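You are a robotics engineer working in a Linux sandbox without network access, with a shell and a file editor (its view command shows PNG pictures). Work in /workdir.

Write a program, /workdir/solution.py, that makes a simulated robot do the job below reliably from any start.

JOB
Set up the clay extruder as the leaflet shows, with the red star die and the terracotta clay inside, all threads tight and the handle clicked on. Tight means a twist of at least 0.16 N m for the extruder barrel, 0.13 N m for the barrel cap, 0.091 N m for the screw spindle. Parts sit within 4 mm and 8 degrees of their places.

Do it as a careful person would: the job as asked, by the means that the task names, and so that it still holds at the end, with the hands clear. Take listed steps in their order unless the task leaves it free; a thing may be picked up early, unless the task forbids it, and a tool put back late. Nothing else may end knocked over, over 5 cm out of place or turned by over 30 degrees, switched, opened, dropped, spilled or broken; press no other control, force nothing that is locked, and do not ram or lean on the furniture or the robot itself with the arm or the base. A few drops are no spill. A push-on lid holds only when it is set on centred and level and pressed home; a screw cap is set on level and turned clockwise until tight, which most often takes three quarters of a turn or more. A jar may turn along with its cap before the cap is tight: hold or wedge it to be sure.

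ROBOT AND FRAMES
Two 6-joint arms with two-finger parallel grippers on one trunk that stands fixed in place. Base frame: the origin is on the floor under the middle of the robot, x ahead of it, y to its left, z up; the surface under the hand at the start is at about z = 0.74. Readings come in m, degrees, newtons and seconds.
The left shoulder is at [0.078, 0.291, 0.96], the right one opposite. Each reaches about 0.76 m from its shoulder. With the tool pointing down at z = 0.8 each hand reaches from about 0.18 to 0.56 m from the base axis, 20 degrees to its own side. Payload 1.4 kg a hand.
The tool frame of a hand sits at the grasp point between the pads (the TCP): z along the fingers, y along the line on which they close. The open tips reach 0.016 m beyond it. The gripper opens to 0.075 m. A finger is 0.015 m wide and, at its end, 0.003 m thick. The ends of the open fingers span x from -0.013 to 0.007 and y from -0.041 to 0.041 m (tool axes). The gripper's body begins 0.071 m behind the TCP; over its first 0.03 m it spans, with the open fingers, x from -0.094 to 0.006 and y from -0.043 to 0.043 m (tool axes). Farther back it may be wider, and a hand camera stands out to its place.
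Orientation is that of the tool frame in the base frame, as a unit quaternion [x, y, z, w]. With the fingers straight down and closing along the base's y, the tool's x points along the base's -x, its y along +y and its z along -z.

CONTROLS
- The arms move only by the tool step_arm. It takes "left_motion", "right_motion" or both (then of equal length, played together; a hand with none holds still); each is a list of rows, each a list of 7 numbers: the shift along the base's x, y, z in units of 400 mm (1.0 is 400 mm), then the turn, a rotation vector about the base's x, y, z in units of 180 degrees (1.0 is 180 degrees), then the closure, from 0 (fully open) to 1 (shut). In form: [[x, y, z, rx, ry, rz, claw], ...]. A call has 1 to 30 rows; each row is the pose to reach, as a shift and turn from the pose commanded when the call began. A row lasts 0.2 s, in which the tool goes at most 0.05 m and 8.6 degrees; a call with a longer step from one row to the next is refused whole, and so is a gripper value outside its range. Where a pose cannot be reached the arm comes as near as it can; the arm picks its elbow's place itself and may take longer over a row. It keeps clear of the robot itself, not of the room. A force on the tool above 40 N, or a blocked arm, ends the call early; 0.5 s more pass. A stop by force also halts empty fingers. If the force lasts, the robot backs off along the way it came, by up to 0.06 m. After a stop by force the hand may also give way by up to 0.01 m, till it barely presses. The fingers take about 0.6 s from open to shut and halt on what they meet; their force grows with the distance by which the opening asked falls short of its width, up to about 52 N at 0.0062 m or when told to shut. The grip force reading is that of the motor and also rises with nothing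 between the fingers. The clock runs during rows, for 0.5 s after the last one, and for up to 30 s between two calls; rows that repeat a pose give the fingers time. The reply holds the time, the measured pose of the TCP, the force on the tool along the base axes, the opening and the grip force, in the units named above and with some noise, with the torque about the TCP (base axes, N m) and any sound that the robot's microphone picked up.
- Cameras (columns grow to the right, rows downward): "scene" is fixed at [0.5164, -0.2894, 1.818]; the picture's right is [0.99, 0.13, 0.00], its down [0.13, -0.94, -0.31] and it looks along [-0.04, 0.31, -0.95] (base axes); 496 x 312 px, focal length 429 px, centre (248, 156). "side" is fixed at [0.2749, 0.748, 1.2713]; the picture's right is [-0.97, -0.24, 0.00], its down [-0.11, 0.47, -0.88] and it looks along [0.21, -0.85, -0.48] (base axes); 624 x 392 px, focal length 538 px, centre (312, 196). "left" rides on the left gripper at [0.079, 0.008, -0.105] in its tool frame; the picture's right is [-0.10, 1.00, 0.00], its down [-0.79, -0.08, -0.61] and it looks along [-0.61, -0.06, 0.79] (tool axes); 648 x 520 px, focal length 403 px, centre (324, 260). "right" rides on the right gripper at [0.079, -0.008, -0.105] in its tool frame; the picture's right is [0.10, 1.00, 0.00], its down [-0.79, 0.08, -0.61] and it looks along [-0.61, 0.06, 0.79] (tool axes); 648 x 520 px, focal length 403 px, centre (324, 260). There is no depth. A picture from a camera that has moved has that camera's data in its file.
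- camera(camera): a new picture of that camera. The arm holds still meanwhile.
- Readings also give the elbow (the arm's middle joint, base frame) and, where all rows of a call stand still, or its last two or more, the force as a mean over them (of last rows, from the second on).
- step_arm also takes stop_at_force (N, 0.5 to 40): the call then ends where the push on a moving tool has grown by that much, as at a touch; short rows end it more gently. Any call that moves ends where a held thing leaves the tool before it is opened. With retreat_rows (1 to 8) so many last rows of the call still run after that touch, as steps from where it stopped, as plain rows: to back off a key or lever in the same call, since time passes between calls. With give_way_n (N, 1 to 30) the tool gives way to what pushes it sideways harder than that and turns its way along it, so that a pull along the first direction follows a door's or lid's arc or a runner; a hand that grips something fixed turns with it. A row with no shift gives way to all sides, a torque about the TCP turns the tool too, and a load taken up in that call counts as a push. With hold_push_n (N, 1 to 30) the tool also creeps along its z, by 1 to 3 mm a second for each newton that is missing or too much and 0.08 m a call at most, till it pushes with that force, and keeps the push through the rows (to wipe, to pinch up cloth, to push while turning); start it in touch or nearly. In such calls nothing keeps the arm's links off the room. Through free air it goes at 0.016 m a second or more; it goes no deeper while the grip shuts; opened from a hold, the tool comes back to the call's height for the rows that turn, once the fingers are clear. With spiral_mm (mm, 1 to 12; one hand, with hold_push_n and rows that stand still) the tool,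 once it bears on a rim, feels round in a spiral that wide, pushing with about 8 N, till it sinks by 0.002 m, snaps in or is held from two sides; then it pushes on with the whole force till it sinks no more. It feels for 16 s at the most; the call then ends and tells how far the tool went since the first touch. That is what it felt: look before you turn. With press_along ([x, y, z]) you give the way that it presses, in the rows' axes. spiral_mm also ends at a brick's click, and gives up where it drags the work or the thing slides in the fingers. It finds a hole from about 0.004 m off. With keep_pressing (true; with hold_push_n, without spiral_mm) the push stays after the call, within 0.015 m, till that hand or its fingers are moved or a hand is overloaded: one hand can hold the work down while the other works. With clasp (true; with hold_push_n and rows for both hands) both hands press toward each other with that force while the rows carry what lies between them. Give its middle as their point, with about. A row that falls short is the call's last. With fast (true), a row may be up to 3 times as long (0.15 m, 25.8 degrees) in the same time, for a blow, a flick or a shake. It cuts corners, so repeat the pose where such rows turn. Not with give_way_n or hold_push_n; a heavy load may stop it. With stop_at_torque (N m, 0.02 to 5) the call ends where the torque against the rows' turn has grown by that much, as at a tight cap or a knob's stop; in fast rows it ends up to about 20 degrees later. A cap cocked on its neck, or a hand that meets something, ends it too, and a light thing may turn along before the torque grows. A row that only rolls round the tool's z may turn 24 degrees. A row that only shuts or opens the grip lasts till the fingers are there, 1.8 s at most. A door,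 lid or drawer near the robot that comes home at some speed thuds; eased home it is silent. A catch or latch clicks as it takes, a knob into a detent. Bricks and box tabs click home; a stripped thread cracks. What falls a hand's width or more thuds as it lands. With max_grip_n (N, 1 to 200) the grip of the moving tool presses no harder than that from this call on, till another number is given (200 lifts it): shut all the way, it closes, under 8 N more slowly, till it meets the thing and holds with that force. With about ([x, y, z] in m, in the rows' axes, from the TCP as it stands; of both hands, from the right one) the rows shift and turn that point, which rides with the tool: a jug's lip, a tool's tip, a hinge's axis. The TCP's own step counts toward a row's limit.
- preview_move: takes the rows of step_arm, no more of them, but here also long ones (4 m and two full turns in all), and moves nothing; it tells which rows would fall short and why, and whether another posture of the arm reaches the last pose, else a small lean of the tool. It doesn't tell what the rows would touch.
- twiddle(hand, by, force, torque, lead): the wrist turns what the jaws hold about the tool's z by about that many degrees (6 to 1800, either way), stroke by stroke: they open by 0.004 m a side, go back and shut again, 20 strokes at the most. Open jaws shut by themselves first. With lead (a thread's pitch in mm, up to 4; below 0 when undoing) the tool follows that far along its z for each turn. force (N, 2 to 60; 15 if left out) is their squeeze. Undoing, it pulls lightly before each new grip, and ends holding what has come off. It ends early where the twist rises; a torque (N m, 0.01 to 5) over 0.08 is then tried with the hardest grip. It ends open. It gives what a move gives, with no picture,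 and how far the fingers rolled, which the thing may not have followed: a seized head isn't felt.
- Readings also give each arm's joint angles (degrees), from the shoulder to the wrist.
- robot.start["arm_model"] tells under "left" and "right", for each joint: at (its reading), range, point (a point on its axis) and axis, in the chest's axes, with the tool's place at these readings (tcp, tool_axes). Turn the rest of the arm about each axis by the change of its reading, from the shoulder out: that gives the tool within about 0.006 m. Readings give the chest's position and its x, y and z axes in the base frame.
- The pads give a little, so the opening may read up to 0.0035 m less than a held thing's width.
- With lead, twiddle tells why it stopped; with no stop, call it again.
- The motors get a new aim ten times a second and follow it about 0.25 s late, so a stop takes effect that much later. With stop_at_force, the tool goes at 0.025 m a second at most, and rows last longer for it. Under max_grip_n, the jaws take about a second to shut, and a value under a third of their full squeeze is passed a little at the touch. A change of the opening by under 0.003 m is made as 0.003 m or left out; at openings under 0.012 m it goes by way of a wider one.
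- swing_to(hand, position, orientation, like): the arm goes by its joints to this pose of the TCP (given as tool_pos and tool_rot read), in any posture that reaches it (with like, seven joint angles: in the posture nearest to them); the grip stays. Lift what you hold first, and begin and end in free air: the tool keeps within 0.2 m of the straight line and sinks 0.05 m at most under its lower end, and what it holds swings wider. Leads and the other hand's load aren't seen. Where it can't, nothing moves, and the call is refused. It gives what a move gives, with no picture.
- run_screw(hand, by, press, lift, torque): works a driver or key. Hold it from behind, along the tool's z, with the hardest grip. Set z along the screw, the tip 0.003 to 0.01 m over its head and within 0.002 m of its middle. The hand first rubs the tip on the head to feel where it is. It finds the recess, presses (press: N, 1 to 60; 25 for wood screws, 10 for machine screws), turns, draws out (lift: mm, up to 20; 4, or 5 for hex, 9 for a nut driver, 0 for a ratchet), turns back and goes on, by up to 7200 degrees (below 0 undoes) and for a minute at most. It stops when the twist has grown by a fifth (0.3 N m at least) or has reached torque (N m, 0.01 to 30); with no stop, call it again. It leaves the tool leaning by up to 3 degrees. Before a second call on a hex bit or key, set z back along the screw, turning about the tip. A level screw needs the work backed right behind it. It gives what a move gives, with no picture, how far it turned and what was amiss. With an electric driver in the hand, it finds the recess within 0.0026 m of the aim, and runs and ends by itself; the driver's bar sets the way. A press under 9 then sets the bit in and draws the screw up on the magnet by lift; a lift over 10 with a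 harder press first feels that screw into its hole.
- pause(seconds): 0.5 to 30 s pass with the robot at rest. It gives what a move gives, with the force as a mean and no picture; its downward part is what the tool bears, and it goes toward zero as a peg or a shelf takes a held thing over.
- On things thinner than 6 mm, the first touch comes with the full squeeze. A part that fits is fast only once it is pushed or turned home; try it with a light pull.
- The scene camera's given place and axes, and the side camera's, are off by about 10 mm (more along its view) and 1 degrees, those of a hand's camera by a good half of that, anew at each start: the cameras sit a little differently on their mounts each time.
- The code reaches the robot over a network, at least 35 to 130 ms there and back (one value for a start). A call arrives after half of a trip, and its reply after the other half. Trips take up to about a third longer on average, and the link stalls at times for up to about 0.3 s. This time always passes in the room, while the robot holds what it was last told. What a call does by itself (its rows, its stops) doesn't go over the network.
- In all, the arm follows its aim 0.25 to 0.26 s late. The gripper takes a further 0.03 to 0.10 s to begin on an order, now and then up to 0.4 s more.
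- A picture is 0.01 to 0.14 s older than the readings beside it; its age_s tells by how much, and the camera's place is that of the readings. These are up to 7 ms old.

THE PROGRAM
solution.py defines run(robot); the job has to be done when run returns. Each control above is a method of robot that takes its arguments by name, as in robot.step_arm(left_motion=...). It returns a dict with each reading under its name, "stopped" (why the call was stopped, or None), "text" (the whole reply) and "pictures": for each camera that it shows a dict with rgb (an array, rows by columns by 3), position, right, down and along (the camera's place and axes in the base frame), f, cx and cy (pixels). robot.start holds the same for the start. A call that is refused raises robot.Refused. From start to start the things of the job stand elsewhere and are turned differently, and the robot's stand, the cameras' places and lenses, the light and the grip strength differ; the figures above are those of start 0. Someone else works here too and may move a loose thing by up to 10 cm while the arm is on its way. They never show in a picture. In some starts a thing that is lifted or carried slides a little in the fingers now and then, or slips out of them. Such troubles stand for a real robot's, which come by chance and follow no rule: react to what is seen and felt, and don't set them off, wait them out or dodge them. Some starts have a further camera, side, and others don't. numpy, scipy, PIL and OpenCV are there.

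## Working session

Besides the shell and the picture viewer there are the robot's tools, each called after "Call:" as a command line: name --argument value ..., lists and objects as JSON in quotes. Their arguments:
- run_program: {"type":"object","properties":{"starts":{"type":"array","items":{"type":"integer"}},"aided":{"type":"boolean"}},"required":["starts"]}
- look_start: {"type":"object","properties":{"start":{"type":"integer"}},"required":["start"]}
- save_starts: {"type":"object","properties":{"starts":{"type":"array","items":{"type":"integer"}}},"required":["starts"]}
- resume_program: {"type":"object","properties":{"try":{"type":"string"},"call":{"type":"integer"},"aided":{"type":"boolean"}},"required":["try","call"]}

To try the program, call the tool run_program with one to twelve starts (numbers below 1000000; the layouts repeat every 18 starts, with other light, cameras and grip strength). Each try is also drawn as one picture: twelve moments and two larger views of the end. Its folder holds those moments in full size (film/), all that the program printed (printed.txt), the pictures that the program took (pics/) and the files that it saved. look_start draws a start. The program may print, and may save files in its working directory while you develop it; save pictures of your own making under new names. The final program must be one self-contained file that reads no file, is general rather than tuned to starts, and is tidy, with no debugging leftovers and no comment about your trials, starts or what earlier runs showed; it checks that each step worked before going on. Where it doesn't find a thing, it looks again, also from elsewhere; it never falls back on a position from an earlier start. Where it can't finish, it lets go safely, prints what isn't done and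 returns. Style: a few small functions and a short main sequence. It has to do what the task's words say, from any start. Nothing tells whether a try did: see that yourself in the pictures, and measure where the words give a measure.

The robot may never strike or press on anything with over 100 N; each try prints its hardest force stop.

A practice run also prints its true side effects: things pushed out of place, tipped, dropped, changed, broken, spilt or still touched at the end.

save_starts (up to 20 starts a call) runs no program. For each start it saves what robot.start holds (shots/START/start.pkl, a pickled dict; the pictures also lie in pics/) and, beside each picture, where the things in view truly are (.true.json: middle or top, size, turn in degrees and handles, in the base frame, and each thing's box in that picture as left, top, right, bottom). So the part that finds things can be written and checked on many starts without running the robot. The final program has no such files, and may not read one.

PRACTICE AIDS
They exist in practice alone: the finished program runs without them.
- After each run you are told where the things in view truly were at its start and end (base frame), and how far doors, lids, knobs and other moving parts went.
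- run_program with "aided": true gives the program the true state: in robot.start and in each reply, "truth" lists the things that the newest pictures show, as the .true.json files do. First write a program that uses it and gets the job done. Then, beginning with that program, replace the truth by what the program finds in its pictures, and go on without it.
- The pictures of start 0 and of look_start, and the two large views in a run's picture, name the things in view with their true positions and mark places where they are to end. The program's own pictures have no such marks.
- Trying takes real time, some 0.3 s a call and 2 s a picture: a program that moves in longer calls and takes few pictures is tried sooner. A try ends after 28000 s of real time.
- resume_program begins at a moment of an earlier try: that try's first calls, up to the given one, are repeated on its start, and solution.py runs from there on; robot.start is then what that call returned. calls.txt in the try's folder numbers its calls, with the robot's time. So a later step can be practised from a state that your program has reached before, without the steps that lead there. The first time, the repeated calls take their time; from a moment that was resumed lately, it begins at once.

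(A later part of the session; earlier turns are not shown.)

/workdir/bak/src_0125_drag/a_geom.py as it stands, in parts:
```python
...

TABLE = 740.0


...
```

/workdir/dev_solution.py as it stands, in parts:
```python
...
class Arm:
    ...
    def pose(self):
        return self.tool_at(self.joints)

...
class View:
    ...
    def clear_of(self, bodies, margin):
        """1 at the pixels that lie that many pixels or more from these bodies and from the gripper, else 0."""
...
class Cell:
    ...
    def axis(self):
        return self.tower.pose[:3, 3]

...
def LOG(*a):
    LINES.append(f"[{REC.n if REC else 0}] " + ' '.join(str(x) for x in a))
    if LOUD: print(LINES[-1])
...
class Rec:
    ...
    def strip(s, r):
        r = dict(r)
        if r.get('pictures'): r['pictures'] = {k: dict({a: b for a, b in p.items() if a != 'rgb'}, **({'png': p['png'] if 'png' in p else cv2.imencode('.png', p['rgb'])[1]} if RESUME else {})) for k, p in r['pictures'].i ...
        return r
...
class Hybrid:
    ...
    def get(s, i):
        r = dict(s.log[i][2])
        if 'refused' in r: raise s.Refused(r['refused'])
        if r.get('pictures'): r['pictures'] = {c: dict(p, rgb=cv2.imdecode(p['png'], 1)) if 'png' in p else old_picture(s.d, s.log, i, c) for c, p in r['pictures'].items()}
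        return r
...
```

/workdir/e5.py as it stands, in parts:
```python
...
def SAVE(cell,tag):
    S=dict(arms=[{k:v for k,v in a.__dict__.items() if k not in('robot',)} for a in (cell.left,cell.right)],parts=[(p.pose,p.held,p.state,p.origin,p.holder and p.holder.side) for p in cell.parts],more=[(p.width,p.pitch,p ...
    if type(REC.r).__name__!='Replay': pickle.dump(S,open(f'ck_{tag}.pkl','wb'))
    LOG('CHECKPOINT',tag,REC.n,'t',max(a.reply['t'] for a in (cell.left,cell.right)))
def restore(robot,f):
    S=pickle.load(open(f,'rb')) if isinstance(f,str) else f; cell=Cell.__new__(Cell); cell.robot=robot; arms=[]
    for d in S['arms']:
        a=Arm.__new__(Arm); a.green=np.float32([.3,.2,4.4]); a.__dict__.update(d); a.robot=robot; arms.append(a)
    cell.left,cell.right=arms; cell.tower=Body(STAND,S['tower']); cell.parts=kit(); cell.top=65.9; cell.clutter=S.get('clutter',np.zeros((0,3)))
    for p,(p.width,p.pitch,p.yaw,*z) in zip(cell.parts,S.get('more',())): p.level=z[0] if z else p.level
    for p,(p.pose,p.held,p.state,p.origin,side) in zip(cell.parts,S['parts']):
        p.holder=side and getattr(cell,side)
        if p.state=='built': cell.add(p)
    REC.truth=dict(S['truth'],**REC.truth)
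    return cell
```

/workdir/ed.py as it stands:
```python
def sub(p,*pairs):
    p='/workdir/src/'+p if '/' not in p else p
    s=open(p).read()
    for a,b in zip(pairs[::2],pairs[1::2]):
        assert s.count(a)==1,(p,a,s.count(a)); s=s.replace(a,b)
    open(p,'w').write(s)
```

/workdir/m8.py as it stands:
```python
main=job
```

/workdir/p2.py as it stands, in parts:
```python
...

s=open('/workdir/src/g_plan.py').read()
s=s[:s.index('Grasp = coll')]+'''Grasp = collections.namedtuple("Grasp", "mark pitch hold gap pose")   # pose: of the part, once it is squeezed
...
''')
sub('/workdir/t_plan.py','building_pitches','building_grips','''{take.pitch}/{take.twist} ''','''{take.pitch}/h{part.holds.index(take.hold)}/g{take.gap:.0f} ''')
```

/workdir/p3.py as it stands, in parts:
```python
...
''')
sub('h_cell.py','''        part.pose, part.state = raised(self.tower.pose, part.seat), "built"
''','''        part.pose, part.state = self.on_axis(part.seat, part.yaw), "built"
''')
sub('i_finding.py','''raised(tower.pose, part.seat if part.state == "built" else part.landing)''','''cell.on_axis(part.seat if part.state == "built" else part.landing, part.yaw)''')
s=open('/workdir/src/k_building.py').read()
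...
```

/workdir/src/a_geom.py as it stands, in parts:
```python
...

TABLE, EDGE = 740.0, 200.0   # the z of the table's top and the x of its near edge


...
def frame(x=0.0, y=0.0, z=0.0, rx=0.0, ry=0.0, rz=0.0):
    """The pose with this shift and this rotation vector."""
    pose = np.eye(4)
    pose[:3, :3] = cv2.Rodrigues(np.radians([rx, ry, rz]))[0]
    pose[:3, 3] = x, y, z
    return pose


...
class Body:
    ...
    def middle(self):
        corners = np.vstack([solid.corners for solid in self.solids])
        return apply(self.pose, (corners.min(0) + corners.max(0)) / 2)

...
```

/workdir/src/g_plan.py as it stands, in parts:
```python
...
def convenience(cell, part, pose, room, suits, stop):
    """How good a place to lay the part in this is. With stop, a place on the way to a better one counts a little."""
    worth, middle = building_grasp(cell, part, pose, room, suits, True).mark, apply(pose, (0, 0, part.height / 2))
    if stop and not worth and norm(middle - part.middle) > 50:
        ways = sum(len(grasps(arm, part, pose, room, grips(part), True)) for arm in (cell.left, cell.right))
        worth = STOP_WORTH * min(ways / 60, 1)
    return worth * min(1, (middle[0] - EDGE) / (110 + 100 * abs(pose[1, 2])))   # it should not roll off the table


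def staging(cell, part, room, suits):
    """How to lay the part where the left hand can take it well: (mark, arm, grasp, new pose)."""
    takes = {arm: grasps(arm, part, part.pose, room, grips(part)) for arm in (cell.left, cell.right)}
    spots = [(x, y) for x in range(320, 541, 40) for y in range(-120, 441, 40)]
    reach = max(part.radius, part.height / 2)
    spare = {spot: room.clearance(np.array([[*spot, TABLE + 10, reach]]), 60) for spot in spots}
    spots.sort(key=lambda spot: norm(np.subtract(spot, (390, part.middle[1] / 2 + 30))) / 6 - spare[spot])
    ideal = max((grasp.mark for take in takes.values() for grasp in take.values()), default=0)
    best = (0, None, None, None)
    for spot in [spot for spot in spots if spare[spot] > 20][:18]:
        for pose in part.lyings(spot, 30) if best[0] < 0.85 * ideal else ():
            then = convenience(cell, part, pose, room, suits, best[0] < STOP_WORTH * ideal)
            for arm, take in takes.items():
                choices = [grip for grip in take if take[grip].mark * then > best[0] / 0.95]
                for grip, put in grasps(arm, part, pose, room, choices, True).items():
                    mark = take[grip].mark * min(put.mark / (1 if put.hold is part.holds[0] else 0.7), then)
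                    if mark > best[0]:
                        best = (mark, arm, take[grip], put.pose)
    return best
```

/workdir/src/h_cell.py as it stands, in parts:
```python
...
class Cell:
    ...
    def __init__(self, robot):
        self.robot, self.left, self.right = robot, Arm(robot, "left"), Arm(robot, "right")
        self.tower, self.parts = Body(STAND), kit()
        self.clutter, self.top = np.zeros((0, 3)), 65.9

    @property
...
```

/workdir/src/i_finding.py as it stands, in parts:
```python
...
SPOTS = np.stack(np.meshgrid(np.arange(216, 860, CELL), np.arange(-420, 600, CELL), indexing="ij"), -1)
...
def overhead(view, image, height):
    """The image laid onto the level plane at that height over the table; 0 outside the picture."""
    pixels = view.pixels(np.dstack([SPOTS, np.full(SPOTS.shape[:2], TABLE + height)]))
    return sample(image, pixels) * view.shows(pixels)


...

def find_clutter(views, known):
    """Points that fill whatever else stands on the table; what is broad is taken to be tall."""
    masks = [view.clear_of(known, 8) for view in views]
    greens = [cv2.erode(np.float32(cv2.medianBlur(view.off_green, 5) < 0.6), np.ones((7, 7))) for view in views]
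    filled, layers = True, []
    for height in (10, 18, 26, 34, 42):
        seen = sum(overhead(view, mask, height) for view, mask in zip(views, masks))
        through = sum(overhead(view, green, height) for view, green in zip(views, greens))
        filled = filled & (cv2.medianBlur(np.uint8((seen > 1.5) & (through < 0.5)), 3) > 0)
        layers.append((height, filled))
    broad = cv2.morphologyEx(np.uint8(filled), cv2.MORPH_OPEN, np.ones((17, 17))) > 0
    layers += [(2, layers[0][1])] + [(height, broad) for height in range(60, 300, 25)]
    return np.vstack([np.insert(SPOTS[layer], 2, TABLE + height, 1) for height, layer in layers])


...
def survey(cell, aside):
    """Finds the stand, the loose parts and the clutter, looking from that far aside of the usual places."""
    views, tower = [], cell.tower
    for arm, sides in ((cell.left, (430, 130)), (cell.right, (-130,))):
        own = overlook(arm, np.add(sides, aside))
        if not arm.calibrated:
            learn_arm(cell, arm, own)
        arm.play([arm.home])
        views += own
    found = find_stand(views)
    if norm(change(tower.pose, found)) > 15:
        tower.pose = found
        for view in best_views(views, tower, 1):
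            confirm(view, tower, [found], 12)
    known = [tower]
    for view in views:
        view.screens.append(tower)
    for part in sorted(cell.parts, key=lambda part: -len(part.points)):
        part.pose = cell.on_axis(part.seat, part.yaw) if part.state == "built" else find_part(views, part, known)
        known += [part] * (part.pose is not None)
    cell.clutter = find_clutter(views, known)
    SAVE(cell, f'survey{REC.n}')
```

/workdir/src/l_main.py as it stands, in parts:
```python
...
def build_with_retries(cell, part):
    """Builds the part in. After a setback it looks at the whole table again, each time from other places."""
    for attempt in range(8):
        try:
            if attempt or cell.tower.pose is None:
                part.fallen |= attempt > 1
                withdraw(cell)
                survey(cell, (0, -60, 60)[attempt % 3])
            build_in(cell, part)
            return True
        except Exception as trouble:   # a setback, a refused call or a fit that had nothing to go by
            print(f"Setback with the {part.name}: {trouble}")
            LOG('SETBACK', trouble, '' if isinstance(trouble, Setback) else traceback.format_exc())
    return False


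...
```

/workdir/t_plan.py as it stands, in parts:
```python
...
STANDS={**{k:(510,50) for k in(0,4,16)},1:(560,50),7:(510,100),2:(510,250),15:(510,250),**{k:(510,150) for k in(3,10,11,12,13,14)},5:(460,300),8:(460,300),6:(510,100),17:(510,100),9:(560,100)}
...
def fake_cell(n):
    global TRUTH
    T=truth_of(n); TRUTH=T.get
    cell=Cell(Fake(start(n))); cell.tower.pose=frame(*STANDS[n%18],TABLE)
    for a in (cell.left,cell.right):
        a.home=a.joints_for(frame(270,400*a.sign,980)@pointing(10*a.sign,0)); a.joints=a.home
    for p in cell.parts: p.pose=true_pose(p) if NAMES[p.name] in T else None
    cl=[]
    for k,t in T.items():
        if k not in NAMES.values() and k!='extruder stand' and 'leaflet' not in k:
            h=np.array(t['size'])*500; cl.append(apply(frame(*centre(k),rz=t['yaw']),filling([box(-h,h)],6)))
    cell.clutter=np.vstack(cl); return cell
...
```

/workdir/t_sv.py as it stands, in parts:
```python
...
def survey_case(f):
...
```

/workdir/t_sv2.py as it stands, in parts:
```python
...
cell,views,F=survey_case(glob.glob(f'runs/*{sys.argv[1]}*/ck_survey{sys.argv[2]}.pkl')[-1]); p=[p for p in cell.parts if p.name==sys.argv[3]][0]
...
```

View /workdir/o.png

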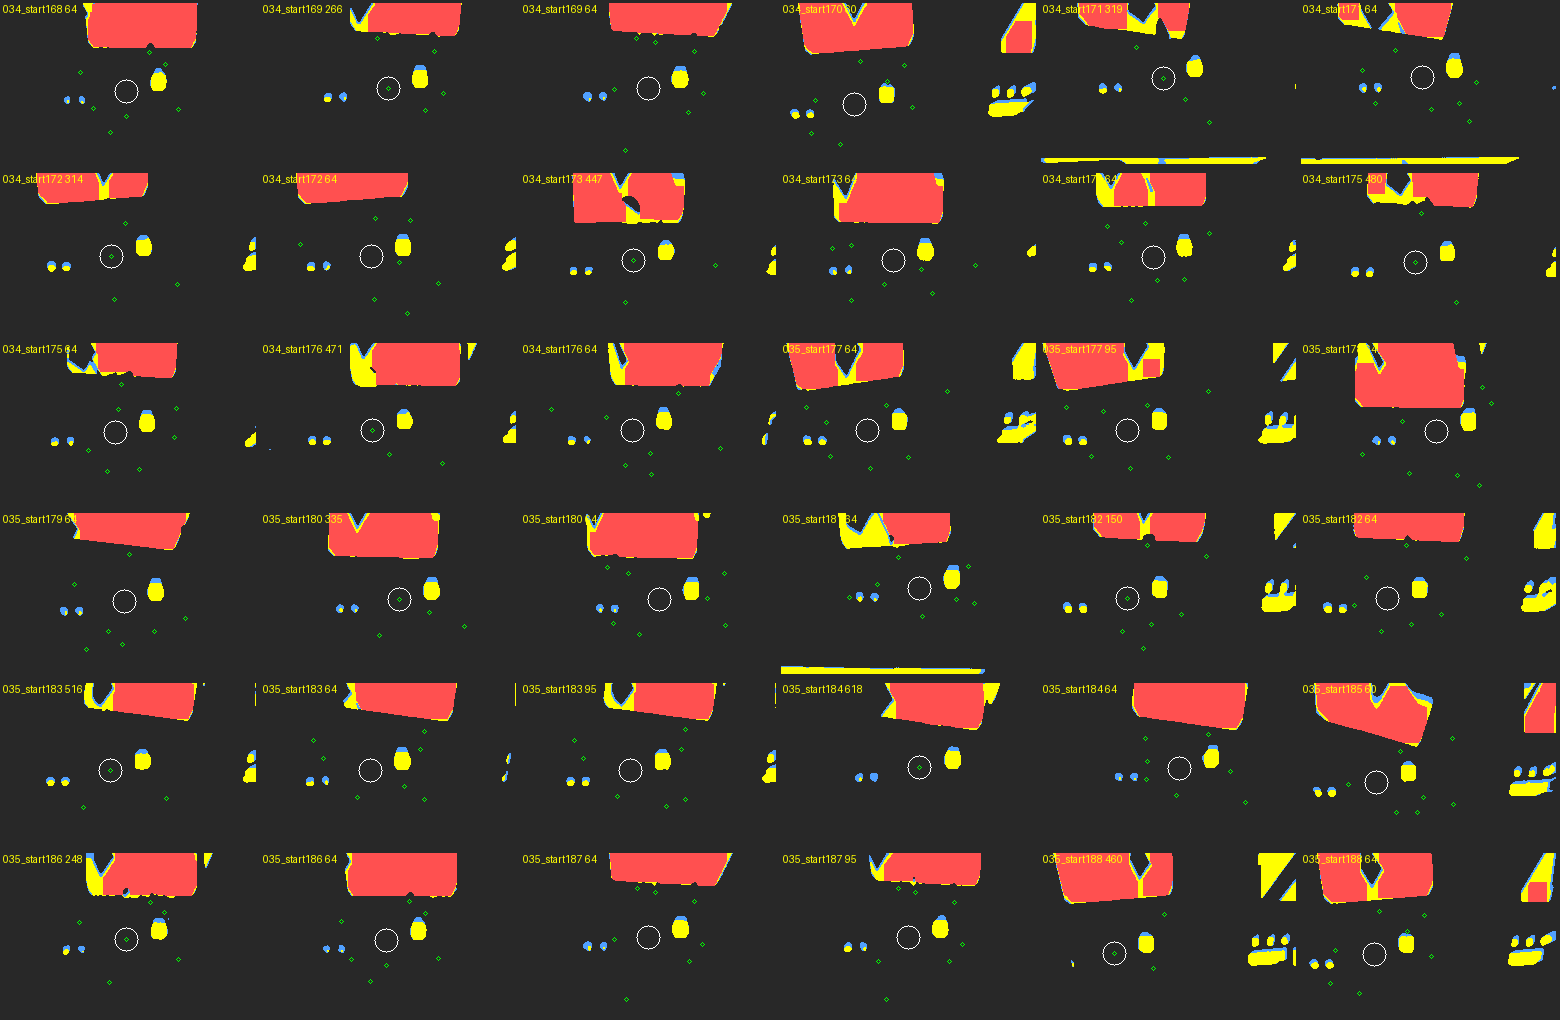

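```bash
cd /workdir; export OMP_NUM_THREADS=1; python3 - <<'EOF'
from ed import sub
sub('a_geom.py','TABLE, EDGE = 740.0, 200.0   # the z of the table\'s top and the x of its near edge\n','TABLE = 740.0\n')
sub('g_plan.py','''    return worth * min(1, (middle[0] - EDGE) / (110 + 100 * abs(pose[1, 2])))   # it should not roll off the table
''','''    return worth * min(1, (middle[0] - cell.edge) / (100 + 90 * abs(pose[1, 2])))   # lest it roll off the table
''','''(390, part.middle[1] / 2 + 30)''','''(cell.edge + 175, part.middle[1] / 2 + 30)''')
sub('h_cell.py','''        self.clutter, self.top = np.zeros((0, 3)), 65.9
''','''        self.clutter, self.edge, self.top = np.zeros((0, 3)), None, 65.9
''')
sub('i_finding.py','''def find_clutter(views, known):
    """Points that fill whatever else stands on the table; what is broad is taken to be tall."""
''','''def find_edge(views):
    """The x at which the table's green begins."""
    seen, covered = np.sum([[overhead(view, image * view.clear_of([], 8), 0) for image in (1, view.off_green)]
                            for view in views], (0, 3))
    return SPOTS[np.argmax(covered < 0.5 * seen), 0, 0]


def find_clutter(views, known, edge):
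    """Points that fill whatever else stands on the table; what is broad is taken to be tall."""
''','''    filled, layers = True, []
''','''    filled, layers = SPOTS[..., 0] > edge + 12, []
''','''    cell.clutter = find_clutter(views, known)
''','''    cell.edge = find_edge(views)
    cell.clutter = find_clutter(views, known, cell.edge)
    LOG('edge', cell.edge)
''')
sub('/workdir/t_plan.py',"cell.tower.pose=frame(*STANDS[n%18],TABLE)","cell.tower.pose=frame(*STANDS[n%18],TABLE); cell.edge=max(216,STANDS[n%18][0]-310)")
sub('/workdir/e5.py',"clutter=cell.clutter,","clutter=cell.clutter,edge=cell.edge,","cell.top=65.9;","cell.top=65.9; cell.edge=S.get('edge',216);")
EOF
cat rp.py | head -40; cat t_sv2.py | head -30
```

```text
import dev,sys
from dev import *
G=dev.__dict__
exec(open(sys.argv[1]).read(),G)
if len(sys.argv)>3: exec(open(sys.argv[3]).read(),G)
try: G['run'](Replay(sys.argv[2]))
except Done as e: print('done',e)
from t_sv import *
dev.LOUD=True
cell,views,F=survey_case(glob.glob(f'runs/*{sys.argv[1]}*/ck_survey{sys.argv[2]}.pkl')[-1]); p=[p for p in cell.parts if p.name==sys.argv[3]][0]
tp=F@true_pose(p); print('true',apply(tp,(0,0,p.height/2)))
print(likely_spots(views,p.tint,[cell.tower],max(p.radius,p.height/4),p.rests[0][2,3]-TABLE+8))
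find_part(views,p,[cell.tower]); ims=[]
p.pose=tp
for v in views:
    print(len(v.outline(p)[0]),len(p.contour(v,3)), v in best_views(views,p,3))
for v in best_views(views,p,3):
    confirm(v,p,[tp],15); ims.append(overlay(v,[p])); p.pose=tp
mont(ims,'o.png',3)
```

```bash
cd /workdir; export OMP_NUM_THREADS=1; cat t_sv.py | head -24; cat > t_edge.py <<'EOF'
from t_sv import *
dev.LOUD=False
for f in sorted(glob.glob('runs/03[45]*/ck_survey*.pkl')):
    n=int(f.split('start')[1][:3])
    if n%18 not in (1,9,5,8,3,0): continue
    cell,views,F=survey_case(f); e=find_edge(views); known=[cell.tower]+[p for p in cell.parts if p.pose is not None]
    c=find_clutter(views,known,e); print(f[5:],'layout',n%18,'stand x',round(cell.axis[0]),'edge',e,'clutter x<300:',(c[:,0]<300).sum(),'before',(cell.clutter[:,0]<300).sum(),flush=True)
EOF
python3 t_edge.py
```

```text
"""t_sv.py glob k/n : finds the parts again in the surveys of earlier runs"""
import dev,time,re
from dev import *
dev.LOUD=False
exec(open('e5.py').read(),dev.__dict__); from dev import *
class R: truth={}; n=0
dev.REC=R
def survey_case(f):
    d,log=load(os.path.dirname(f)); R.truth={}; cell=restore(Fake(log[0][2]),f); n=int(re.search(r'survey(\d+)',f)[1])
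    pics=[(i,list(r['pictures'])[0]) for i,(_,k,r) in enumerate(log[:n+1]) if i and r.get('pictures')]
    pics=[p for p in pics if p[1]=='left'][:6]+[p for p in pics if p[1]=='right'][:3] if n<62 else pics[-9:]
    views=[]
    for i,s in pics:
        a=getattr(cell,s); a.gap=75; views.append(View(picture(d,log,i),a)); views[-1].screens.append(cell.tower)
    st=R.truth['extruder stand']; F=cell.tower.pose@inv(frame(*centre('extruder stand'),rz=st['yaw']+90)@frame(-2.5,0,-33))
    return cell,views,F
if __name__=='__main__':
  k,m=map(int,sys.argv[2].split('/'))
  for f in sorted(glob.glob(f'runs/{sys.argv[1]}*/ck_survey*.pkl'))[k::m]:
    if sum(1 for g in glob.glob(os.path.dirname(f)+'/ck_survey*') if int(re.search(r'survey(\d+)',g)[1])<int(re.search(r'survey(\d+)',f)[1]))>3: continue
    cell,views,F=survey_case(f); known=[cell.tower]; out=[]; t0=time.time()
    for p in sorted(cell.parts,key=lambda p:-len(p.points)):
        if p.state=='built': known.append(p); continue
        dev.LINES.clear(); p.pose=find_part(views,p,known); tp=F@true_pose(p); ms=eval(dev.LINES[-1].split(p.name)[1])
034_start165/ck_survey64.pkl layout 3 stand x 507 edge 216.0 clutter x<300: 0 before 0
034_start167/ck_survey62.pkl layout 5 stand x 462 edge 216.0 clutter x<300: 0 before 0
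034_start170/ck_survey60.pkl layout 8 stand x 452 edge 216.0 clutter x<300: 0 before 0
034_start171/ck_survey319.pkl layout 9 stand x 558 edge 244.0 clutter x<300: 0 before 6061
034_start171/ck_survey64.pkl layout 9 stand x 558 edge 240.0 clutter x<300: 0 before 7340
035_start180/ck_survey335.pkl layout 0 stand x 510 edge 216.0 clutter x<300: 0 before 0
035_start180/ck_survey64.pkl layout 0 stand x 510 edge 216.0 clutter x<300: 0 before 0
035_start181/ck_survey64.pkl layout 1 stand x 556 edge 252.0 clutter x<300: 0 before 7109
035_start183/ck_survey516.pkl layout 3 stand x 507 edge 216.0 clutter x<300: 0 before 0
035_start183/ck_survey64.pkl layout 3 stand x 506 edge 216.0 clutter x<300: 0 before 0
035_start183/ck_survey95.pkl layout 3 stand x 506 edge 216.0 clutter x<300: 0 before 0
035_start185/ck_survey60.pkl layout 5 stand x 460 edge 216.0 clutter x<300: 0 before 0
035_start188/ck_survey460.pkl layout 8 stand x 455 edge 216.0 clutter x<300: 0 before 0
035_start188/ck_survey64.pkl layout 8 stand x 453 edge 216.0 clutter x<300: 0 before 0
```

```bash
cd /workdir; export OMP_NUM_THREADS=1; python3 - <<'EOF'
from ed import sub
sub('l_main.py','for attempt in range(8):','for attempt in range(10):')
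EOF
(python3 t_plan.py 1 9 0 2 12 > /tmp/p1a.txt 2>&1 &); python3 build.py e5.py m8.py; timeout 400 python3 sim.py 9 | tail -3; python3 - <<'EOF'
for l in open('/tmp/p1a.txt'):
    print(l.split()[0], ' | '.join(x.strip() for x in l.split(' ',1)[1].split('|') if '>' in x), l.split()[-2])
EOF
```

```text
Setback with the spindle: the fingers missed the spindle
Not built in: spindle, handle
layout 9 calls 498 pics 239 sim 1196 real 244 [('die', 0, 0, 62), ('bar', 0, 0, 57), ('cla', 0, 0, 75), ('pis', 0, 0, 125), ('cap', 0, 0, 142), ('spi', 118, 105, 13), ('han', -173, -187, 0)]
1 bar 0.1@75 >0.8l@-90/h0/g47 [400 160]y0.5 | spi 0.0@0 >0.6r@135/h1/g25 [400 160]y0.0 18
9 bar 0.0@0 >0.9l@130/h0/g47 [360 200]y0.0 | spi 0.0@0 >0.2l@135/h2/g40 [400 160]y0.5 11
0 bar 0.0@0 >0.9l@-75/h0/g47 [360 -40]y0.5 | cap 0.0@0 >1.0r@30/h0/g56 [400 -80]y0.0 | spi 0.0@90 >0.9r@90/h0/g43 [320   0]y0.0 15
2 bar 0.0@0 >0.6l@130/h0/g56 [360 400]y0.5 | cap 0.0@0 >0.6r@45/h0/g56 [360   0]y0.0 | spi 0.5@90 >0.6l@105/h1/g25 [360 160]y0.5 12
12 bar 0.1@60 >0.6l@90/h0/g47 [320 360]y0.0 | spi 0.0@0 >0.3l@135/h2/g40 [400   0]y0.5 | han 0.5@50 >0.5l@45/h1/g48 [400   0]y0.0 16 s 16
```

```bash
cd /workdir; export OMP_NUM_THREADS=1; grep -n "PICK spindle\|gap\b\|  miss\|SETBACK\|pregrasp" /tmp/sim/lines9.txt | sed -n '/PICK spindle/,$p' | head -12; SOL=/workdir/bak/final_0135.py timeout 500 python3 sim.py 9 2>&1 | tail -3
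```

```text
842:[374] PICK spindle left 0.3 135 Hold(x=0, z=15, width=7.6, twist=50, roll=0) 40 t 653.9
850:[377]   pregrasp [ 1.   0.1  0.2  0.   0.  -0.4]
855:[379]   miss [-0.   0.  -0.1  0.   0.  -0. ]
857:[380]   gap 25.0
858:[380] SETBACK the fingers missed the spindle 
915:[409] PICK spindle left 0.29 135 Hold(x=0, z=15, width=7.6, twist=50, roll=0) 40 t 694.8
921:[411]   pregrasp [ 0.3  0.2  0.6  0.   0.  -0.3]
926:[413]   miss [-0.1  0.  -0.4  0.   0.   0. ]
928:[414]   gap 25.0
929:[414] SETBACK the fingers missed the spindle 
1009:[449] PICK spindle left 0.28 135 Hold(x=0, z=15, width=7.6, twist=50, roll=0) 40 t 766.7
1015:[451]   pregrasp [ 0.2 -0.3 -0.   0.   0.  -0.1]
Setback with the spindle: the fingers missed the spindle
Not built in: spindle, handle
layout 9 calls 450 pics 209 sim 1076 real 182 [('die', 0, 0, 62), ('bar', 0, 0, 57), ('cla', 0, 0, 75), ('pis', 0, 0, 125), ('cap', 0, 0, 142), ('spi', 118, 105, 13), ('han', -173, -187, 0)]
```

Call:
run_program --starts '[189,190,191,192,193,194,195,196,197,198,199,200]' --aided true

```text
start 189: the program ran to its end; ended at 1274 s after 632 calls; force stops 0; side effects: none; picture: runs/039_start189/film.png
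truly, at the start (base frame, m): star die middle [0.456, -0.044, 0.746], turned -68.0 degrees; terracotta clay roll middle [0.459, 0.288, 0.765], turned 24.0 degrees; brass piston middle [0.54, -0.111, 0.751], turned -128.0 degrees; extruder barrel middle [0.633, 0.314, 0.759], turned -30.0 degrees; barrel cap middle [0.438, 0.068, 0.751], turned -115.0 degrees; screw spindle middle [0.687, 0.167, 0.753], turned 103.0 degrees; tee handle middle [0.387, -0.087, 0.752], turned 127.0 degrees; strap die middle [0.525, 0.34, 0.746], turned -70.0 degrees; spindle block middle [0.6, -0.025, 0.755], turned -90.0 degrees; square die middle [0.525, 0.28, 0.746], turned -70.0 degrees; extruder stand middle [0.562, 0.1, 0.773], turned -90.0 degrees
truly, at the end (base frame, m): star die middle [0.561, 0.1, 0.808], turned -50.0 degrees; terracotta clay roll middle [0.559, 0.099, 0.84], turned 4.0 degrees; brass piston middle [0.561, 0.099, 0.876], turned -108.0 degrees; extruder barrel middle [0.56, 0.1, 0.844], turned -159.0 degrees; barrel cap middle [0.56, 0.1, 0.893], turned -70.0 degrees; screw spindle middle [0.56, 0.1, 0.928], turned 57.0 degrees; tee handle middle [0.56, 0.1, 0.968], turned 161.0 degrees; stamper channel middle [0.53, -0.491, 0.762], turned -86.0 degrees; strap die middle [0.525, 0.34, 0.746], turned -70.0 degrees; square die middle [0.525, 0.28, 0.746], turned -70.0 degrees; letter e block middle [0.605, -0.46, 0.754], turned -90.0 degrees; letter a block middle [0.605, -0.52, 0.754], turned 86.0 degrees
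Setback with the spindle: the spindle is not where it was
The extruder is set up.

start 190: the program ran to its end; ended at 1137 s after 582 calls; force stops 0; side effects: none; picture: runs/039_start190/film.png
truly, at the start (base frame, m): star die middle [0.484, 0.04, 0.746], turned -62.0 degrees; terracotta clay roll middle [0.658, 0.133, 0.765], turned -138.0 degrees; brass piston middle [0.288, 0.004, 0.751], turned 136.0 degrees; extruder barrel middle [0.6, 0.449, 0.759], turned 24.0 degrees; barrel cap middle [0.654, -0.004, 0.751], turned -69.0 degrees; screw spindle middle [0.333, 0.104, 0.753], turned 77.0 degrees; tee handle middle [0.403, -0.116, 0.752], turned 160.0 degrees; extruder stand middle [0.512, 0.15, 0.773], turned -90.0 degrees; square die middle [0.475, 0.33, 0.746], turned -70.0 degrees; strap die middle [0.475, 0.39, 0.746], turned -70.0 degrees; spindle block middle [0.55, 0.025, 0.755], turned -90.0 degrees; stamper channel middle [0.48, -0.441, 0.762], turned -86.0 degrees; letter e block middle [0.555, -0.41, 0.754], turned -90.0 degrees
truly, at the end (base frame, m): star die middle [0.511, 0.15, 0.808], turned -54.0 degrees; terracotta clay roll middle [0.511, 0.15, 0.84], turned -115.0 degrees; brass piston middle [0.51, 0.15, 0.876], turned 178.0 degrees; extruder barrel middle [0.51, 0.15, 0.845], turned -168.0 degrees; barrel cap middle [0.51, 0.15, 0.893], turned -12.0 degrees; screw spindle middle [0.51, 0.15, 0.928], turned -165.0 degrees; tee handle middle [0.51, 0.15, 0.968], turned 163.0 degrees; stamper channel middle [0.48, -0.441, 0.762], turned -86.0 degrees; strap die middle [0.475, 0.39, 0.746], turned -70.0 degrees; square die middle [0.475, 0.33, 0.746], turned -70.0 degrees; letter e block middle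 [0.555, -0.41, 0.754], turned -90.0 degrees; letter a block middle [0.555, -0.47, 0.754], turned 86.0 degrees; stamper cradle middle [0.495, -0.65, 0.755], turned -90.0 degrees; extruder stand middle [0.513, 0.15, 0.773], turned -90.0 degrees
The extruder is set up.

start 191: the program ran to its end; ended at 1271 s after 643 calls; force stops 0; side effects: none; picture: runs/039_start191/film.png
truly, at the start (base frame, m): star die middle [0.355, 0.317, 0.746], turned -32.0 degrees; terracotta clay roll middle [0.559, 0.391, 0.765], turned 45.0 degrees; brass piston middle [0.383, -0.007, 0.751], turned 109.0 degrees; extruder barrel middle [0.595, 0.278, 0.759], turned -57.0 degrees; barrel cap middle [0.478, 0.04, 0.751], turned 20.0 degrees; screw spindle middle [0.375, 0.184, 0.753], turned 3.0 degrees; tee handle middle [0.494, -0.176, 0.752], turned -37.0 degrees; spindle block middle [0.55, 0.025, 0.755], turned -90.0 degrees; strap die middle [0.475, 0.39, 0.746], turned -70.0 degrees; square die middle [0.475, 0.33, 0.746], turned -70.0 degrees; extruder stand middle [0.512, 0.15, 0.773], turned -90.0 degrees; stamper channel middle [0.48, -0.441, 0.762], turned -86.0 degrees; letter e block middle [0.555, -0.41, 0.754], turned -90.0 degrees
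truly, at the end (base frame, m): star die middle [0.51, 0.151, 0.808], turned -55.0 degrees; terracotta clay roll middle [0.511, 0.151, 0.84], turned 28.0 degrees; brass piston middle [0.51, 0.149, 0.876], turned 139.0 degrees; extruder barrel middle [0.51, 0.15, 0.844], turned -93.0 degrees; barrel cap middle [0.51, 0.15, 0.893], turned 64.0 degrees; screw spindle middle [0.51, 0.15, 0.928], turned 65.0 degrees; tee handle middle [0.51, 0.15, 0.968], turned -19.0 degrees; stamper channel middle [0.48, -0.441, 0.762], turned -86.0 degrees; strap die middle [0.475, 0.39, 0.746], turned -70.0 degrees; square die middle [0.475, 0.33, 0.746], turned -70.0 degrees; letter e block middle [0.555, -0.41, 0.754], turned -90.0 degrees; letter a block middle [0.555, -0.47, 0.754], turned 86.0 degrees; stamper cradle middle [0.495, -0.65, 0.755], turned -90.0 degrees; extruder stand middle [0.513, 0.15, 0.773], turned -90.0 degrees
Setback with the barrel: stopped in row 6 (left hand): the held thing left the tool; the commanded pose is now the measured one
The extruder is set up.

start 192: the program ran to its end; ended at 1295 s after 636 calls; force stops 0; side effects: none; picture: runs/039_start192/film.png
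truly, at the start (base frame, m): star die middle [0.568, 0.277, 0.746], turned -87.0 degrees; terracotta clay roll middle [0.341, 0.234, 0.765], turned -147.0 degrees; brass piston middle [0.417, 0.134, 0.751], turned -76.0 degrees; extruder barrel middle [0.616, 0.379, 0.759], turned 115.0 degrees; barrel cap middle [0.425, 0.025, 0.751], turned -99.0 degrees; screw spindle middle [0.639, 0.141, 0.753], turned 87.0 degrees; tee handle middle [0.603, -0.076, 0.752], turned -60.0 degrees; strap die middle [0.475, 0.39, 0.746], turned -70.0 degrees; square die middle [0.475, 0.33, 0.746], turned -70.0 degrees; spindle block middle [0.55, 0.025, 0.755], turned -90.0 degrees; extruder stand middle [0.512, 0.15, 0.773], turned -90.0 degrees
truly, at the end (base frame, m): star die middle [0.511, 0.15, 0.808], turned -106.0 degrees; terracotta clay roll middle [0.512, 0.15, 0.84], turned -159.0 degrees; brass piston middle [0.51, 0.15, 0.876], turned -76.0 degrees; extruder barrel middle [0.511, 0.15, 0.844], turned -148.0 degrees; barrel cap middle [0.511, 0.15, 0.893], turned -45.0 degrees; screw spindle middle [0.511, 0.15, 0.928], turned 148.0 degrees; tee handle middle [0.511, 0.15, 0.968], turned 160.0 degrees; stamper channel middle [0.48, -0.441, 0.762], turned -86.0 degrees; strap die middle [0.475, 0.39, 0.746], turned -70.0 degrees; square die middle [0.475, 0.33, 0.746], turned -70.0 degrees; letter e block middle [0.555, -0.41, 0.754], turned -90.0 degrees; letter a block middle [0.555, -0.47, 0.754], turned 86.0 degrees; stamper cradle middle [0.495, -0.65, 0.755], turned -90.0 degrees; extruder stand middle [0.513, 0.15, 0.773], turned -90.0 degrees
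Setback with the cap: the cap is not where it was
The extruder is set up.

start 193: the program ran to its end; ended at 1244 s after 603 calls; force stops 0; side effects: none; picture: runs/039_start193/film.png
truly, at the start (base frame, m): star die middle [0.365, 0.055, 0.746], turned -6.0 degrees; terracotta clay roll middle [0.602, 0.138, 0.765], turned 121.0 degrees; brass piston middle [0.44, 0.257, 0.751], turned 122.0 degrees; extruder barrel middle [0.368, 0.225, 0.759], turned 77.0 degrees; barrel cap middle [0.606, -0.095, 0.751], turned 174.0 degrees; screw spindle middle [0.488, -0.052, 0.753], turned -87.0 degrees; tee handle middle [0.701, 0.127, 0.752], turned -66.0 degrees; stamper channel middle [0.48, -0.441, 0.762], turned -86.0 degrees; square die middle [0.475, 0.33, 0.746], turned -70.0 degrees; extruder stand middle [0.512, 0.15, 0.773], turned -90.0 degrees; strap die middle [0.475, 0.39, 0.746], turned -70.0 degrees; letter e block middle [0.555, -0.41, 0.754], turned -90.0 degrees; letter a block middle [0.555, -0.47, 0.754], turned 86.0 degrees; spindle block middle [0.55, 0.025, 0.755], turned -90.0 degrees; stamper cradle middle [0.495, -0.65, 0.755], turned -90.0 degrees
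truly, at the end (base frame, m): star die middle [0.509, 0.15, 0.808], turned 18.0 degrees; terracotta clay roll middle [0.51, 0.15, 0.84], turned 154.0 degrees; brass piston middle [0.51, 0.15, 0.876], turned 84.0 degrees; extruder barrel middle [0.511, 0.15, 0.844], turned -155.0 degrees; barrel cap middle [0.511, 0.15, 0.893], turned -111.0 degrees; screw spindle middle [0.511, 0.15, 0.928], turned -124.0 degrees; tee handle middle [0.511, 0.15, 0.968], turned -20.0 degrees; stamper channel middle [0.48, -0.441, 0.762], turned -86.0 degrees; strap die middle [0.475, 0.39, 0.746], turned -70.0 degrees; square die middle [0.475, 0.33, 0.746], turned -70.0 degrees; letter e block middle [0.555, -0.41, 0.754], turned -90.0 degrees; letter a block middle [0.555, -0.47, 0.754], turned 86.0 degrees; stamper cradle middle [0.495, -0.65, 0.755], turned -90.0 degrees; extruder stand middle [0.513, 0.15, 0.773], turned -90.0 degrees
Setback with the piston: the piston is not where it was
The extruder is set up.

start 194: the program ran to its end; ended at 1576 s after 785 calls; force stops 0; side effects: none; picture: runs/039_start194/film.png
truly, at the start (base frame, m): star die middle [0.371, 0.181, 0.746], turned -100.0 degrees; terracotta clay roll middle [0.559, 0.253, 0.765], turned 137.0 degrees; brass piston middle [0.653, -0.034, 0.751], turned 116.0 degrees; extruder barrel middle [0.606, 0.425, 0.759], turned -74.0 degrees; barrel cap middle [0.336, 0.075, 0.751], turned 142.0 degrees; screw spindle middle [0.464, -0.177, 0.753], turned -142.0 degrees; tee handle middle [0.417, 0.082, 0.752], turned -70.0 degrees; square die middle [0.475, 0.33, 0.746], turned -70.0 degrees; strap die middle [0.475, 0.39, 0.746], turned -70.0 degrees; extruder stand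 middle [0.512, 0.15, 0.773], turned -90.0 degrees; spindle block middle [0.55, 0.025, 0.755], turned -90.0 degrees
truly, at the end (base frame, m): star die middle [0.509, 0.15, 0.808], turned -90.0 degrees; terracotta clay roll middle [0.509, 0.149, 0.84], turned 139.0 degrees; brass piston middle [0.51, 0.149, 0.876], turned 131.0 degrees; extruder barrel middle [0.51, 0.15, 0.844], turned -149.0 degrees; barrel cap middle [0.51, 0.15, 0.893], turned -164.0 degrees; screw spindle middle [0.51, 0.15, 0.928], turned 7.0 degrees; tee handle middle [0.51, 0.15, 0.968], turned -18.0 degrees; stamper channel middle [0.48, -0.441, 0.762], turned -86.0 degrees; strap die middle [0.475, 0.39, 0.746], turned -70.0 degrees; square die middle [0.475, 0.33, 0.746], turned -70.0 degrees; letter e block middle [0.555, -0.41, 0.754], turned -90.0 degrees; letter a block middle [0.555, -0.47, 0.754], turned 86.0 degrees; stamper cradle middle [0.495, -0.65, 0.755], turned -90.0 degrees; extruder stand middle [0.513, 0.15, 0.773], turned -90.0 degrees
Setback with the die: the die is not where it was
Setback with the piston: stopped in row 6 (right hand): the held thing left the tool; the commanded pose is now the measured one
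Setback with the piston: stopped in row 7 (right hand): the held thing left the tool; the commanded pose is now the measured one
Setback with the spindle: the spindle is not where it was
The extruder is set up.

start 195: the program ran to its end; ended at 1249 s after 620 calls; force stops 0; side effects: none; picture: runs/039_start195/film.png
truly, at the start (base frame, m): star die middle [0.544, 0.413, 0.746], turned 64.0 degrees; terracotta clay roll middle [0.604, 0.492, 0.765], turned -12.0 degrees; brass piston middle [0.61, 0.17, 0.751], turned -99.0 degrees; extruder barrel middle [0.358, 0.285, 0.759], turned 96.0 degrees; barrel cap middle [0.403, 0.088, 0.751], turned 116.0 degrees; screw spindle middle [0.375, 0.38, 0.753], turned 23.0 degrees; tee handle middle [0.669, -0.073, 0.752], turned -117.0 degrees; strap die middle [0.475, 0.49, 0.746], turned -70.0 degrees; square die middle [0.475, 0.43, 0.746], turned -70.0 degrees; spindle block middle [0.55, 0.125, 0.755], turned -90.0 degrees; stamper channel middle [0.48, -0.341, 0.762], turned -86.0 degrees; extruder stand middle [0.512, 0.25, 0.773], turned -90.0 degrees; letter e block middle [0.555, -0.31, 0.754], turned -90.0 degrees
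truly, at the end (base frame, m): star die middle [0.51, 0.25, 0.808], turned 49.0 degrees; terracotta clay roll middle [0.511, 0.25, 0.84], turned -37.0 degrees; brass piston middle [0.51, 0.25, 0.876], turned -104.0 degrees; extruder barrel middle [0.511, 0.25, 0.844], turned -152.0 degrees; barrel cap middle [0.511, 0.25, 0.893], turned 177.0 degrees; screw spindle middle [0.511, 0.25, 0.928], turned 17.0 degrees; tee handle middle [0.511, 0.25, 0.968], turned 175.0 degrees; stamper channel middle [0.48, -0.341, 0.762], turned -86.0 degrees; square die middle [0.475, 0.43, 0.746], turned -70.0 degrees; strap die middle [0.475, 0.49, 0.746], turned -70.0 degrees; stamper cradle middle [0.495, -0.55, 0.755], turned -90.0 degrees; extruder stand middle [0.513, 0.25, 0.773], turned -90.0 degrees; letter a block middle [0.555, -0.37, 0.754], turned 86.0 degrees; letter e block middle [0.555, -0.31, 0.754], turned -90.0 degrees; spindle block middle [0.55, 0.125, 0.755], turned -90.0 degrees
Setback with the spindle: the spindle is not where it was
The extruder is set up.

start 196: the program ran to its end; ended at 1336 s after 646 calls; force stops 0; side effects: none; picture: runs/039_start196/film.png
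truly, at the start (base frame, m): star die middle [0.347, 0.157, 0.746], turned -37.0 degrees; terracotta clay roll middle [0.548, 0.186, 0.765], turned -104.0 degrees; brass piston middle [0.62, -0.165, 0.751], turned 90.0 degrees; extruder barrel middle [0.46, 0.372, 0.759], turned 37.0 degrees; barrel cap middle [0.686, -0.133, 0.751], turned 162.0 degrees; screw spindle middle [0.359, -0.002, 0.753], turned -130.0 degrees; tee handle middle [0.293, -0.118, 0.752], turned 33.0 degrees; spindle block middle [0.55, -0.075, 0.755], turned -90.0 degrees; strap die middle [0.475, 0.29, 0.746], turned -70.0 degrees; square die middle [0.475, 0.23, 0.746], turned -70.0 degrees; extruder stand middle [0.512, 0.05, 0.773], turned -90.0 degrees; stamper channel middle [0.48, -0.541, 0.762], turned -86.0 degrees; letter e block middle [0.555, -0.51, 0.754], turned -90.0 degrees
truly, at the end (base frame, m): star die middle [0.51, 0.05, 0.808], turned -33.0 degrees; terracotta clay roll middle [0.509, 0.05, 0.84], turned -108.0 degrees; brass piston middle [0.51, 0.05, 0.876], turned 130.0 degrees; extruder barrel middle [0.51, 0.05, 0.845], turned -158.0 degrees; barrel cap middle [0.51, 0.05, 0.893], turned -103.0 degrees; screw spindle middle [0.51, 0.05, 0.928], turned 169.0 degrees; tee handle middle [0.51, 0.05, 0.968], turned 151.0 degrees; strap die middle [0.475, 0.29, 0.746], turned -70.0 degrees; stamper channel middle [0.48, -0.541, 0.762], turned -86.0 degrees; square die middle [0.475, 0.23, 0.746], turned -70.0 degrees; letter e block middle [0.555, -0.51, 0.754], turned -90.0 degrees
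Setback with the piston: the piston is not where it was
The extruder is set up.

start 197: the program ran to its end; ended at 1165 s after 596 calls; force stops 0; side effects: none; picture: runs/039_start197/film.png
truly, at the start (base frame, m): star die middle [0.393, 0.163, 0.746], turned -112.0 degrees; terracotta clay roll middle [0.325, 0.252, 0.765], turned 35.0 degrees; brass piston middle [0.39, -0.022, 0.751], turned -6.0 degrees; extruder barrel middle [0.623, 0.299, 0.759], turned 3.0 degrees; barrel cap middle [0.34, 0.108, 0.751], turned 170.0 degrees; screw spindle middle [0.662, 0.097, 0.753], turned -25.0 degrees; tee handle middle [0.441, -0.144, 0.752], turned 157.0 degrees; square die middle [0.475, 0.28, 0.746], turned -70.0 degrees; strap die middle [0.475, 0.34, 0.746], turned -70.0 degrees; extruder stand middle [0.512, 0.1, 0.773], turned -90.0 degrees; spindle block middle [0.55, -0.025, 0.755], turned -90.0 degrees
truly, at the end (base frame, m): star die middle [0.51, 0.1, 0.808], turned -116.0 degrees; terracotta clay roll middle [0.51, 0.1, 0.84], turned 60.0 degrees; brass piston middle [0.51, 0.099, 0.876], turned 13.0 degrees; extruder barrel middle [0.51, 0.1, 0.845], turned 177.0 degrees; barrel cap middle [0.51, 0.1, 0.893], turned -139.0 degrees; screw spindle middle [0.51, 0.1, 0.928], turned -154.0 degrees; tee handle middle [0.51, 0.1, 0.968], turned 157.0 degrees; stamper channel middle [0.48, -0.491, 0.762], turned -86.0 degrees; strap die middle [0.475, 0.34, 0.746], turned -70.0 degrees; square die middle [0.475, 0.28, 0.746], turned -70.0 degrees; letter e block middle [0.555, -0.46, 0.754], turned -90.0 degrees; letter a block middle [0.555, -0.52, 0.754], turned 86.0 degrees; stamper cradle middle [0.495, -0.7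, 0.755], turned -90.0 degrees; extruder stand middle [0.513, 0.1, 0.773], turned -90.0 degrees
The extruder is set up.

start 198: the program ran to its end; ended at 1216 s after 603 calls; force stops 0; side effects: none; picture: runs/039_start198/film.png
truly, at the start (base frame, m): star die middle [0.417, 0.231, 0.746], turned 12.0 degrees; terracotta clay roll middle [0.62, 0.171, 0.765], turned -174.0 degrees; brass piston middle [0.517, -0.14, 0.751], turned -46.0 degrees; extruder barrel middle [0.594, 0.253, 0.759], turned -176.0 degrees; barrel cap middle [0.617, -0.208, 0.751], turned -57.0 degrees; screw spindle middle [0.43, -0.179, 0.753], turned -119.0 degrees; tee handle middle [0.375, 0.129, 0.752], turned 101.0 degrees; stamper channel middle [0.48, -0.541, 0.762], turned -86.0 degrees; square die middle [0.475, 0.23, 0.746], turned -70.0 degrees; strap die middle [0.475, 0.29, 0.746], turned -70.0 degrees; extruder stand middle [0.512, 0.05, 0.773], turned -90.0 degrees; letter e block middle [0.555, -0.51, 0.754], turned -90.0 degrees; letter a block middle [0.555, -0.57, 0.754], turned 86.0 degrees; stamper cradle middle [0.495, -0.75, 0.755], turned -90.0 degrees; spindle block middle [0.55, -0.075, 0.755], turned -90.0 degrees
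truly, at the end (base frame, m): star die middle [0.51, 0.05, 0.808], turned -10.0 degrees; terracotta clay roll middle [0.512, 0.049, 0.84], turned 160.0 degrees; brass piston middle [0.511, 0.05, 0.876], turned -56.0 degrees; extruder barrel middle [0.511, 0.049, 0.845], turned -164.0 degrees; barrel cap middle [0.511, 0.049, 0.893], turned 18.0 degrees; screw spindle middle [0.511, 0.049, 0.928], turned -134.0 degrees; tee handle middle [0.511, 0.049, 0.968], turned 150.0 degrees; stamper channel middle [0.48, -0.541, 0.762], turned -86.0 degrees; strap die middle [0.475, 0.29, 0.746], turned -70.0 degrees; square die middle [0.475, 0.23, 0.746], turned -70.0 degrees; letter e block middle [0.555, -0.51, 0.754], turned -90.0 degrees; letter a block middle [0.555, -0.57, 0.754], turned 86.0 degrees
The extruder is set up.

start 199: the program ran to its end; ended at 1262 s after 641 calls; force stops 0; side effects: none; picture: runs/039_start199/film.png
truly, at the start (base frame, m): star die middle [0.502, -0.171, 0.746], turned -18.0 degrees; terracotta clay roll middle [0.679, 0.133, 0.765], turned 135.0 degrees; brass piston middle [0.582, 0.215, 0.751], turned 153.0 degrees; extruder barrel middle [0.481, 0.344, 0.759], turned 159.0 degrees; barrel cap middle [0.516, -0.096, 0.751], turned 166.0 degrees; screw spindle middle [0.68, -0.121, 0.753], turned -149.0 degrees; tee handle middle [0.45, 0.037, 0.752], turned 65.0 degrees; stamper channel middle [0.53, -0.541, 0.762], turned -86.0 degrees; square die middle [0.525, 0.23, 0.746], turned -70.0 degrees; extruder stand middle [0.562, 0.05, 0.773], turned -90.0 degrees; strap die middle [0.525, 0.29, 0.746], turned -70.0 degrees; letter e block middle [0.605, -0.51, 0.754], turned -90.0 degrees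; letter a block middle [0.605, -0.57, 0.754], turned 86.0 degrees; spindle block middle [0.6, -0.075, 0.755], turned -90.0 degrees
truly, at the end (base frame, m): star die middle [0.56, 0.051, 0.808], turned 9.0 degrees; terracotta clay roll middle [0.56, 0.05, 0.84], turned 133.0 degrees; brass piston middle [0.56, 0.05, 0.876], turned 131.0 degrees; extruder barrel middle [0.56, 0.05, 0.844], turned -165.0 degrees; barrel cap middle [0.56, 0.05, 0.893], turned -135.0 degrees; screw spindle middle [0.56, 0.05, 0.928], turned -135.0 degrees; tee handle middle [0.56, 0.05, 0.968], turned -27.0 degrees; strap die middle [0.525, 0.29, 0.746], turned -70.0 degrees; stamper channel middle [0.53, -0.541, 0.762], turned -86.0 degrees; square die middle [0.525, 0.23, 0.746], turned -70.0 degrees; letter e block middle [0.605, -0.51, 0.754], turned -90.0 degrees; letter a block middle [0.605, -0.57, 0.754], turned 86.0 degrees
Setback with the cap: the cap is not where it was
The extruder is set up.

start 200: the program ran to its end; ended at 1230 s after 614 calls; force stops 0; side effects: none; picture: runs/039_start200/film.png
truly, at the start (base frame, m): star die middle [0.484, 0.381, 0.746], turned 152.0 degrees; terracotta clay roll middle [0.382, 0.273, 0.765], turned -44.0 degrees; brass piston middle [0.721, 0.172, 0.751], turned -42.0 degrees; extruder barrel middle [0.629, 0.367, 0.759], turned 42.0 degrees; barrel cap middle [0.679, -0.062, 0.751], turned -166.0 degrees; screw spindle middle [0.447, 0.151, 0.753], turned 173.0 degrees; tee handle middle [0.447, 0.038, 0.752], turned -56.0 degrees; extruder stand middle [0.512, 0.25, 0.773], turned -90.0 degrees; square die middle [0.475, 0.43, 0.746], turned -70.0 degrees; strap die middle [0.475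, 0.49, 0.746], turned -70.0 degrees; spindle block middle [0.55, 0.125, 0.755], turned -90.0 degrees; stamper channel middle [0.48, -0.341, 0.762], turned -86.0 degrees; letter e block middle [0.555, -0.31, 0.754], turned -90.0 degrees
truly, at the end (base frame, m): star die middle [0.51, 0.25, 0.808], turned 137.0 degrees; terracotta clay roll middle [0.509, 0.25, 0.84], turned -50.0 degrees; brass piston middle [0.51, 0.25, 0.876], turned -14.0 degrees; extruder barrel middle [0.511, 0.25, 0.844], turned -164.0 degrees; barrel cap middle [0.511, 0.25, 0.893], turned -86.0 degrees; screw spindle middle [0.511, 0.25, 0.928], turned -152.0 degrees; tee handle middle [0.511, 0.25, 0.968], turned -8.0 degrees; stamper channel middle [0.48, -0.341, 0.762], turned -86.0 degrees; square die middle [0.475, 0.43, 0.746], turned -70.0 degrees; strap die middle [0.475, 0.49, 0.746], turned -70.0 degrees; stamper cradle middle [0.495, -0.55, 0.755], turned -90.0 degrees; extruder stand middle [0.513, 0.25, 0.773], turned -90.0 degrees; letter a block middle [0.555, -0.37, 0.754], turned 86.0 degrees; letter e block middle [0.555, -0.31, 0.754], turned -90.0 degrees
Setback with the die: the die is not where it was
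The extruder is set up.
```

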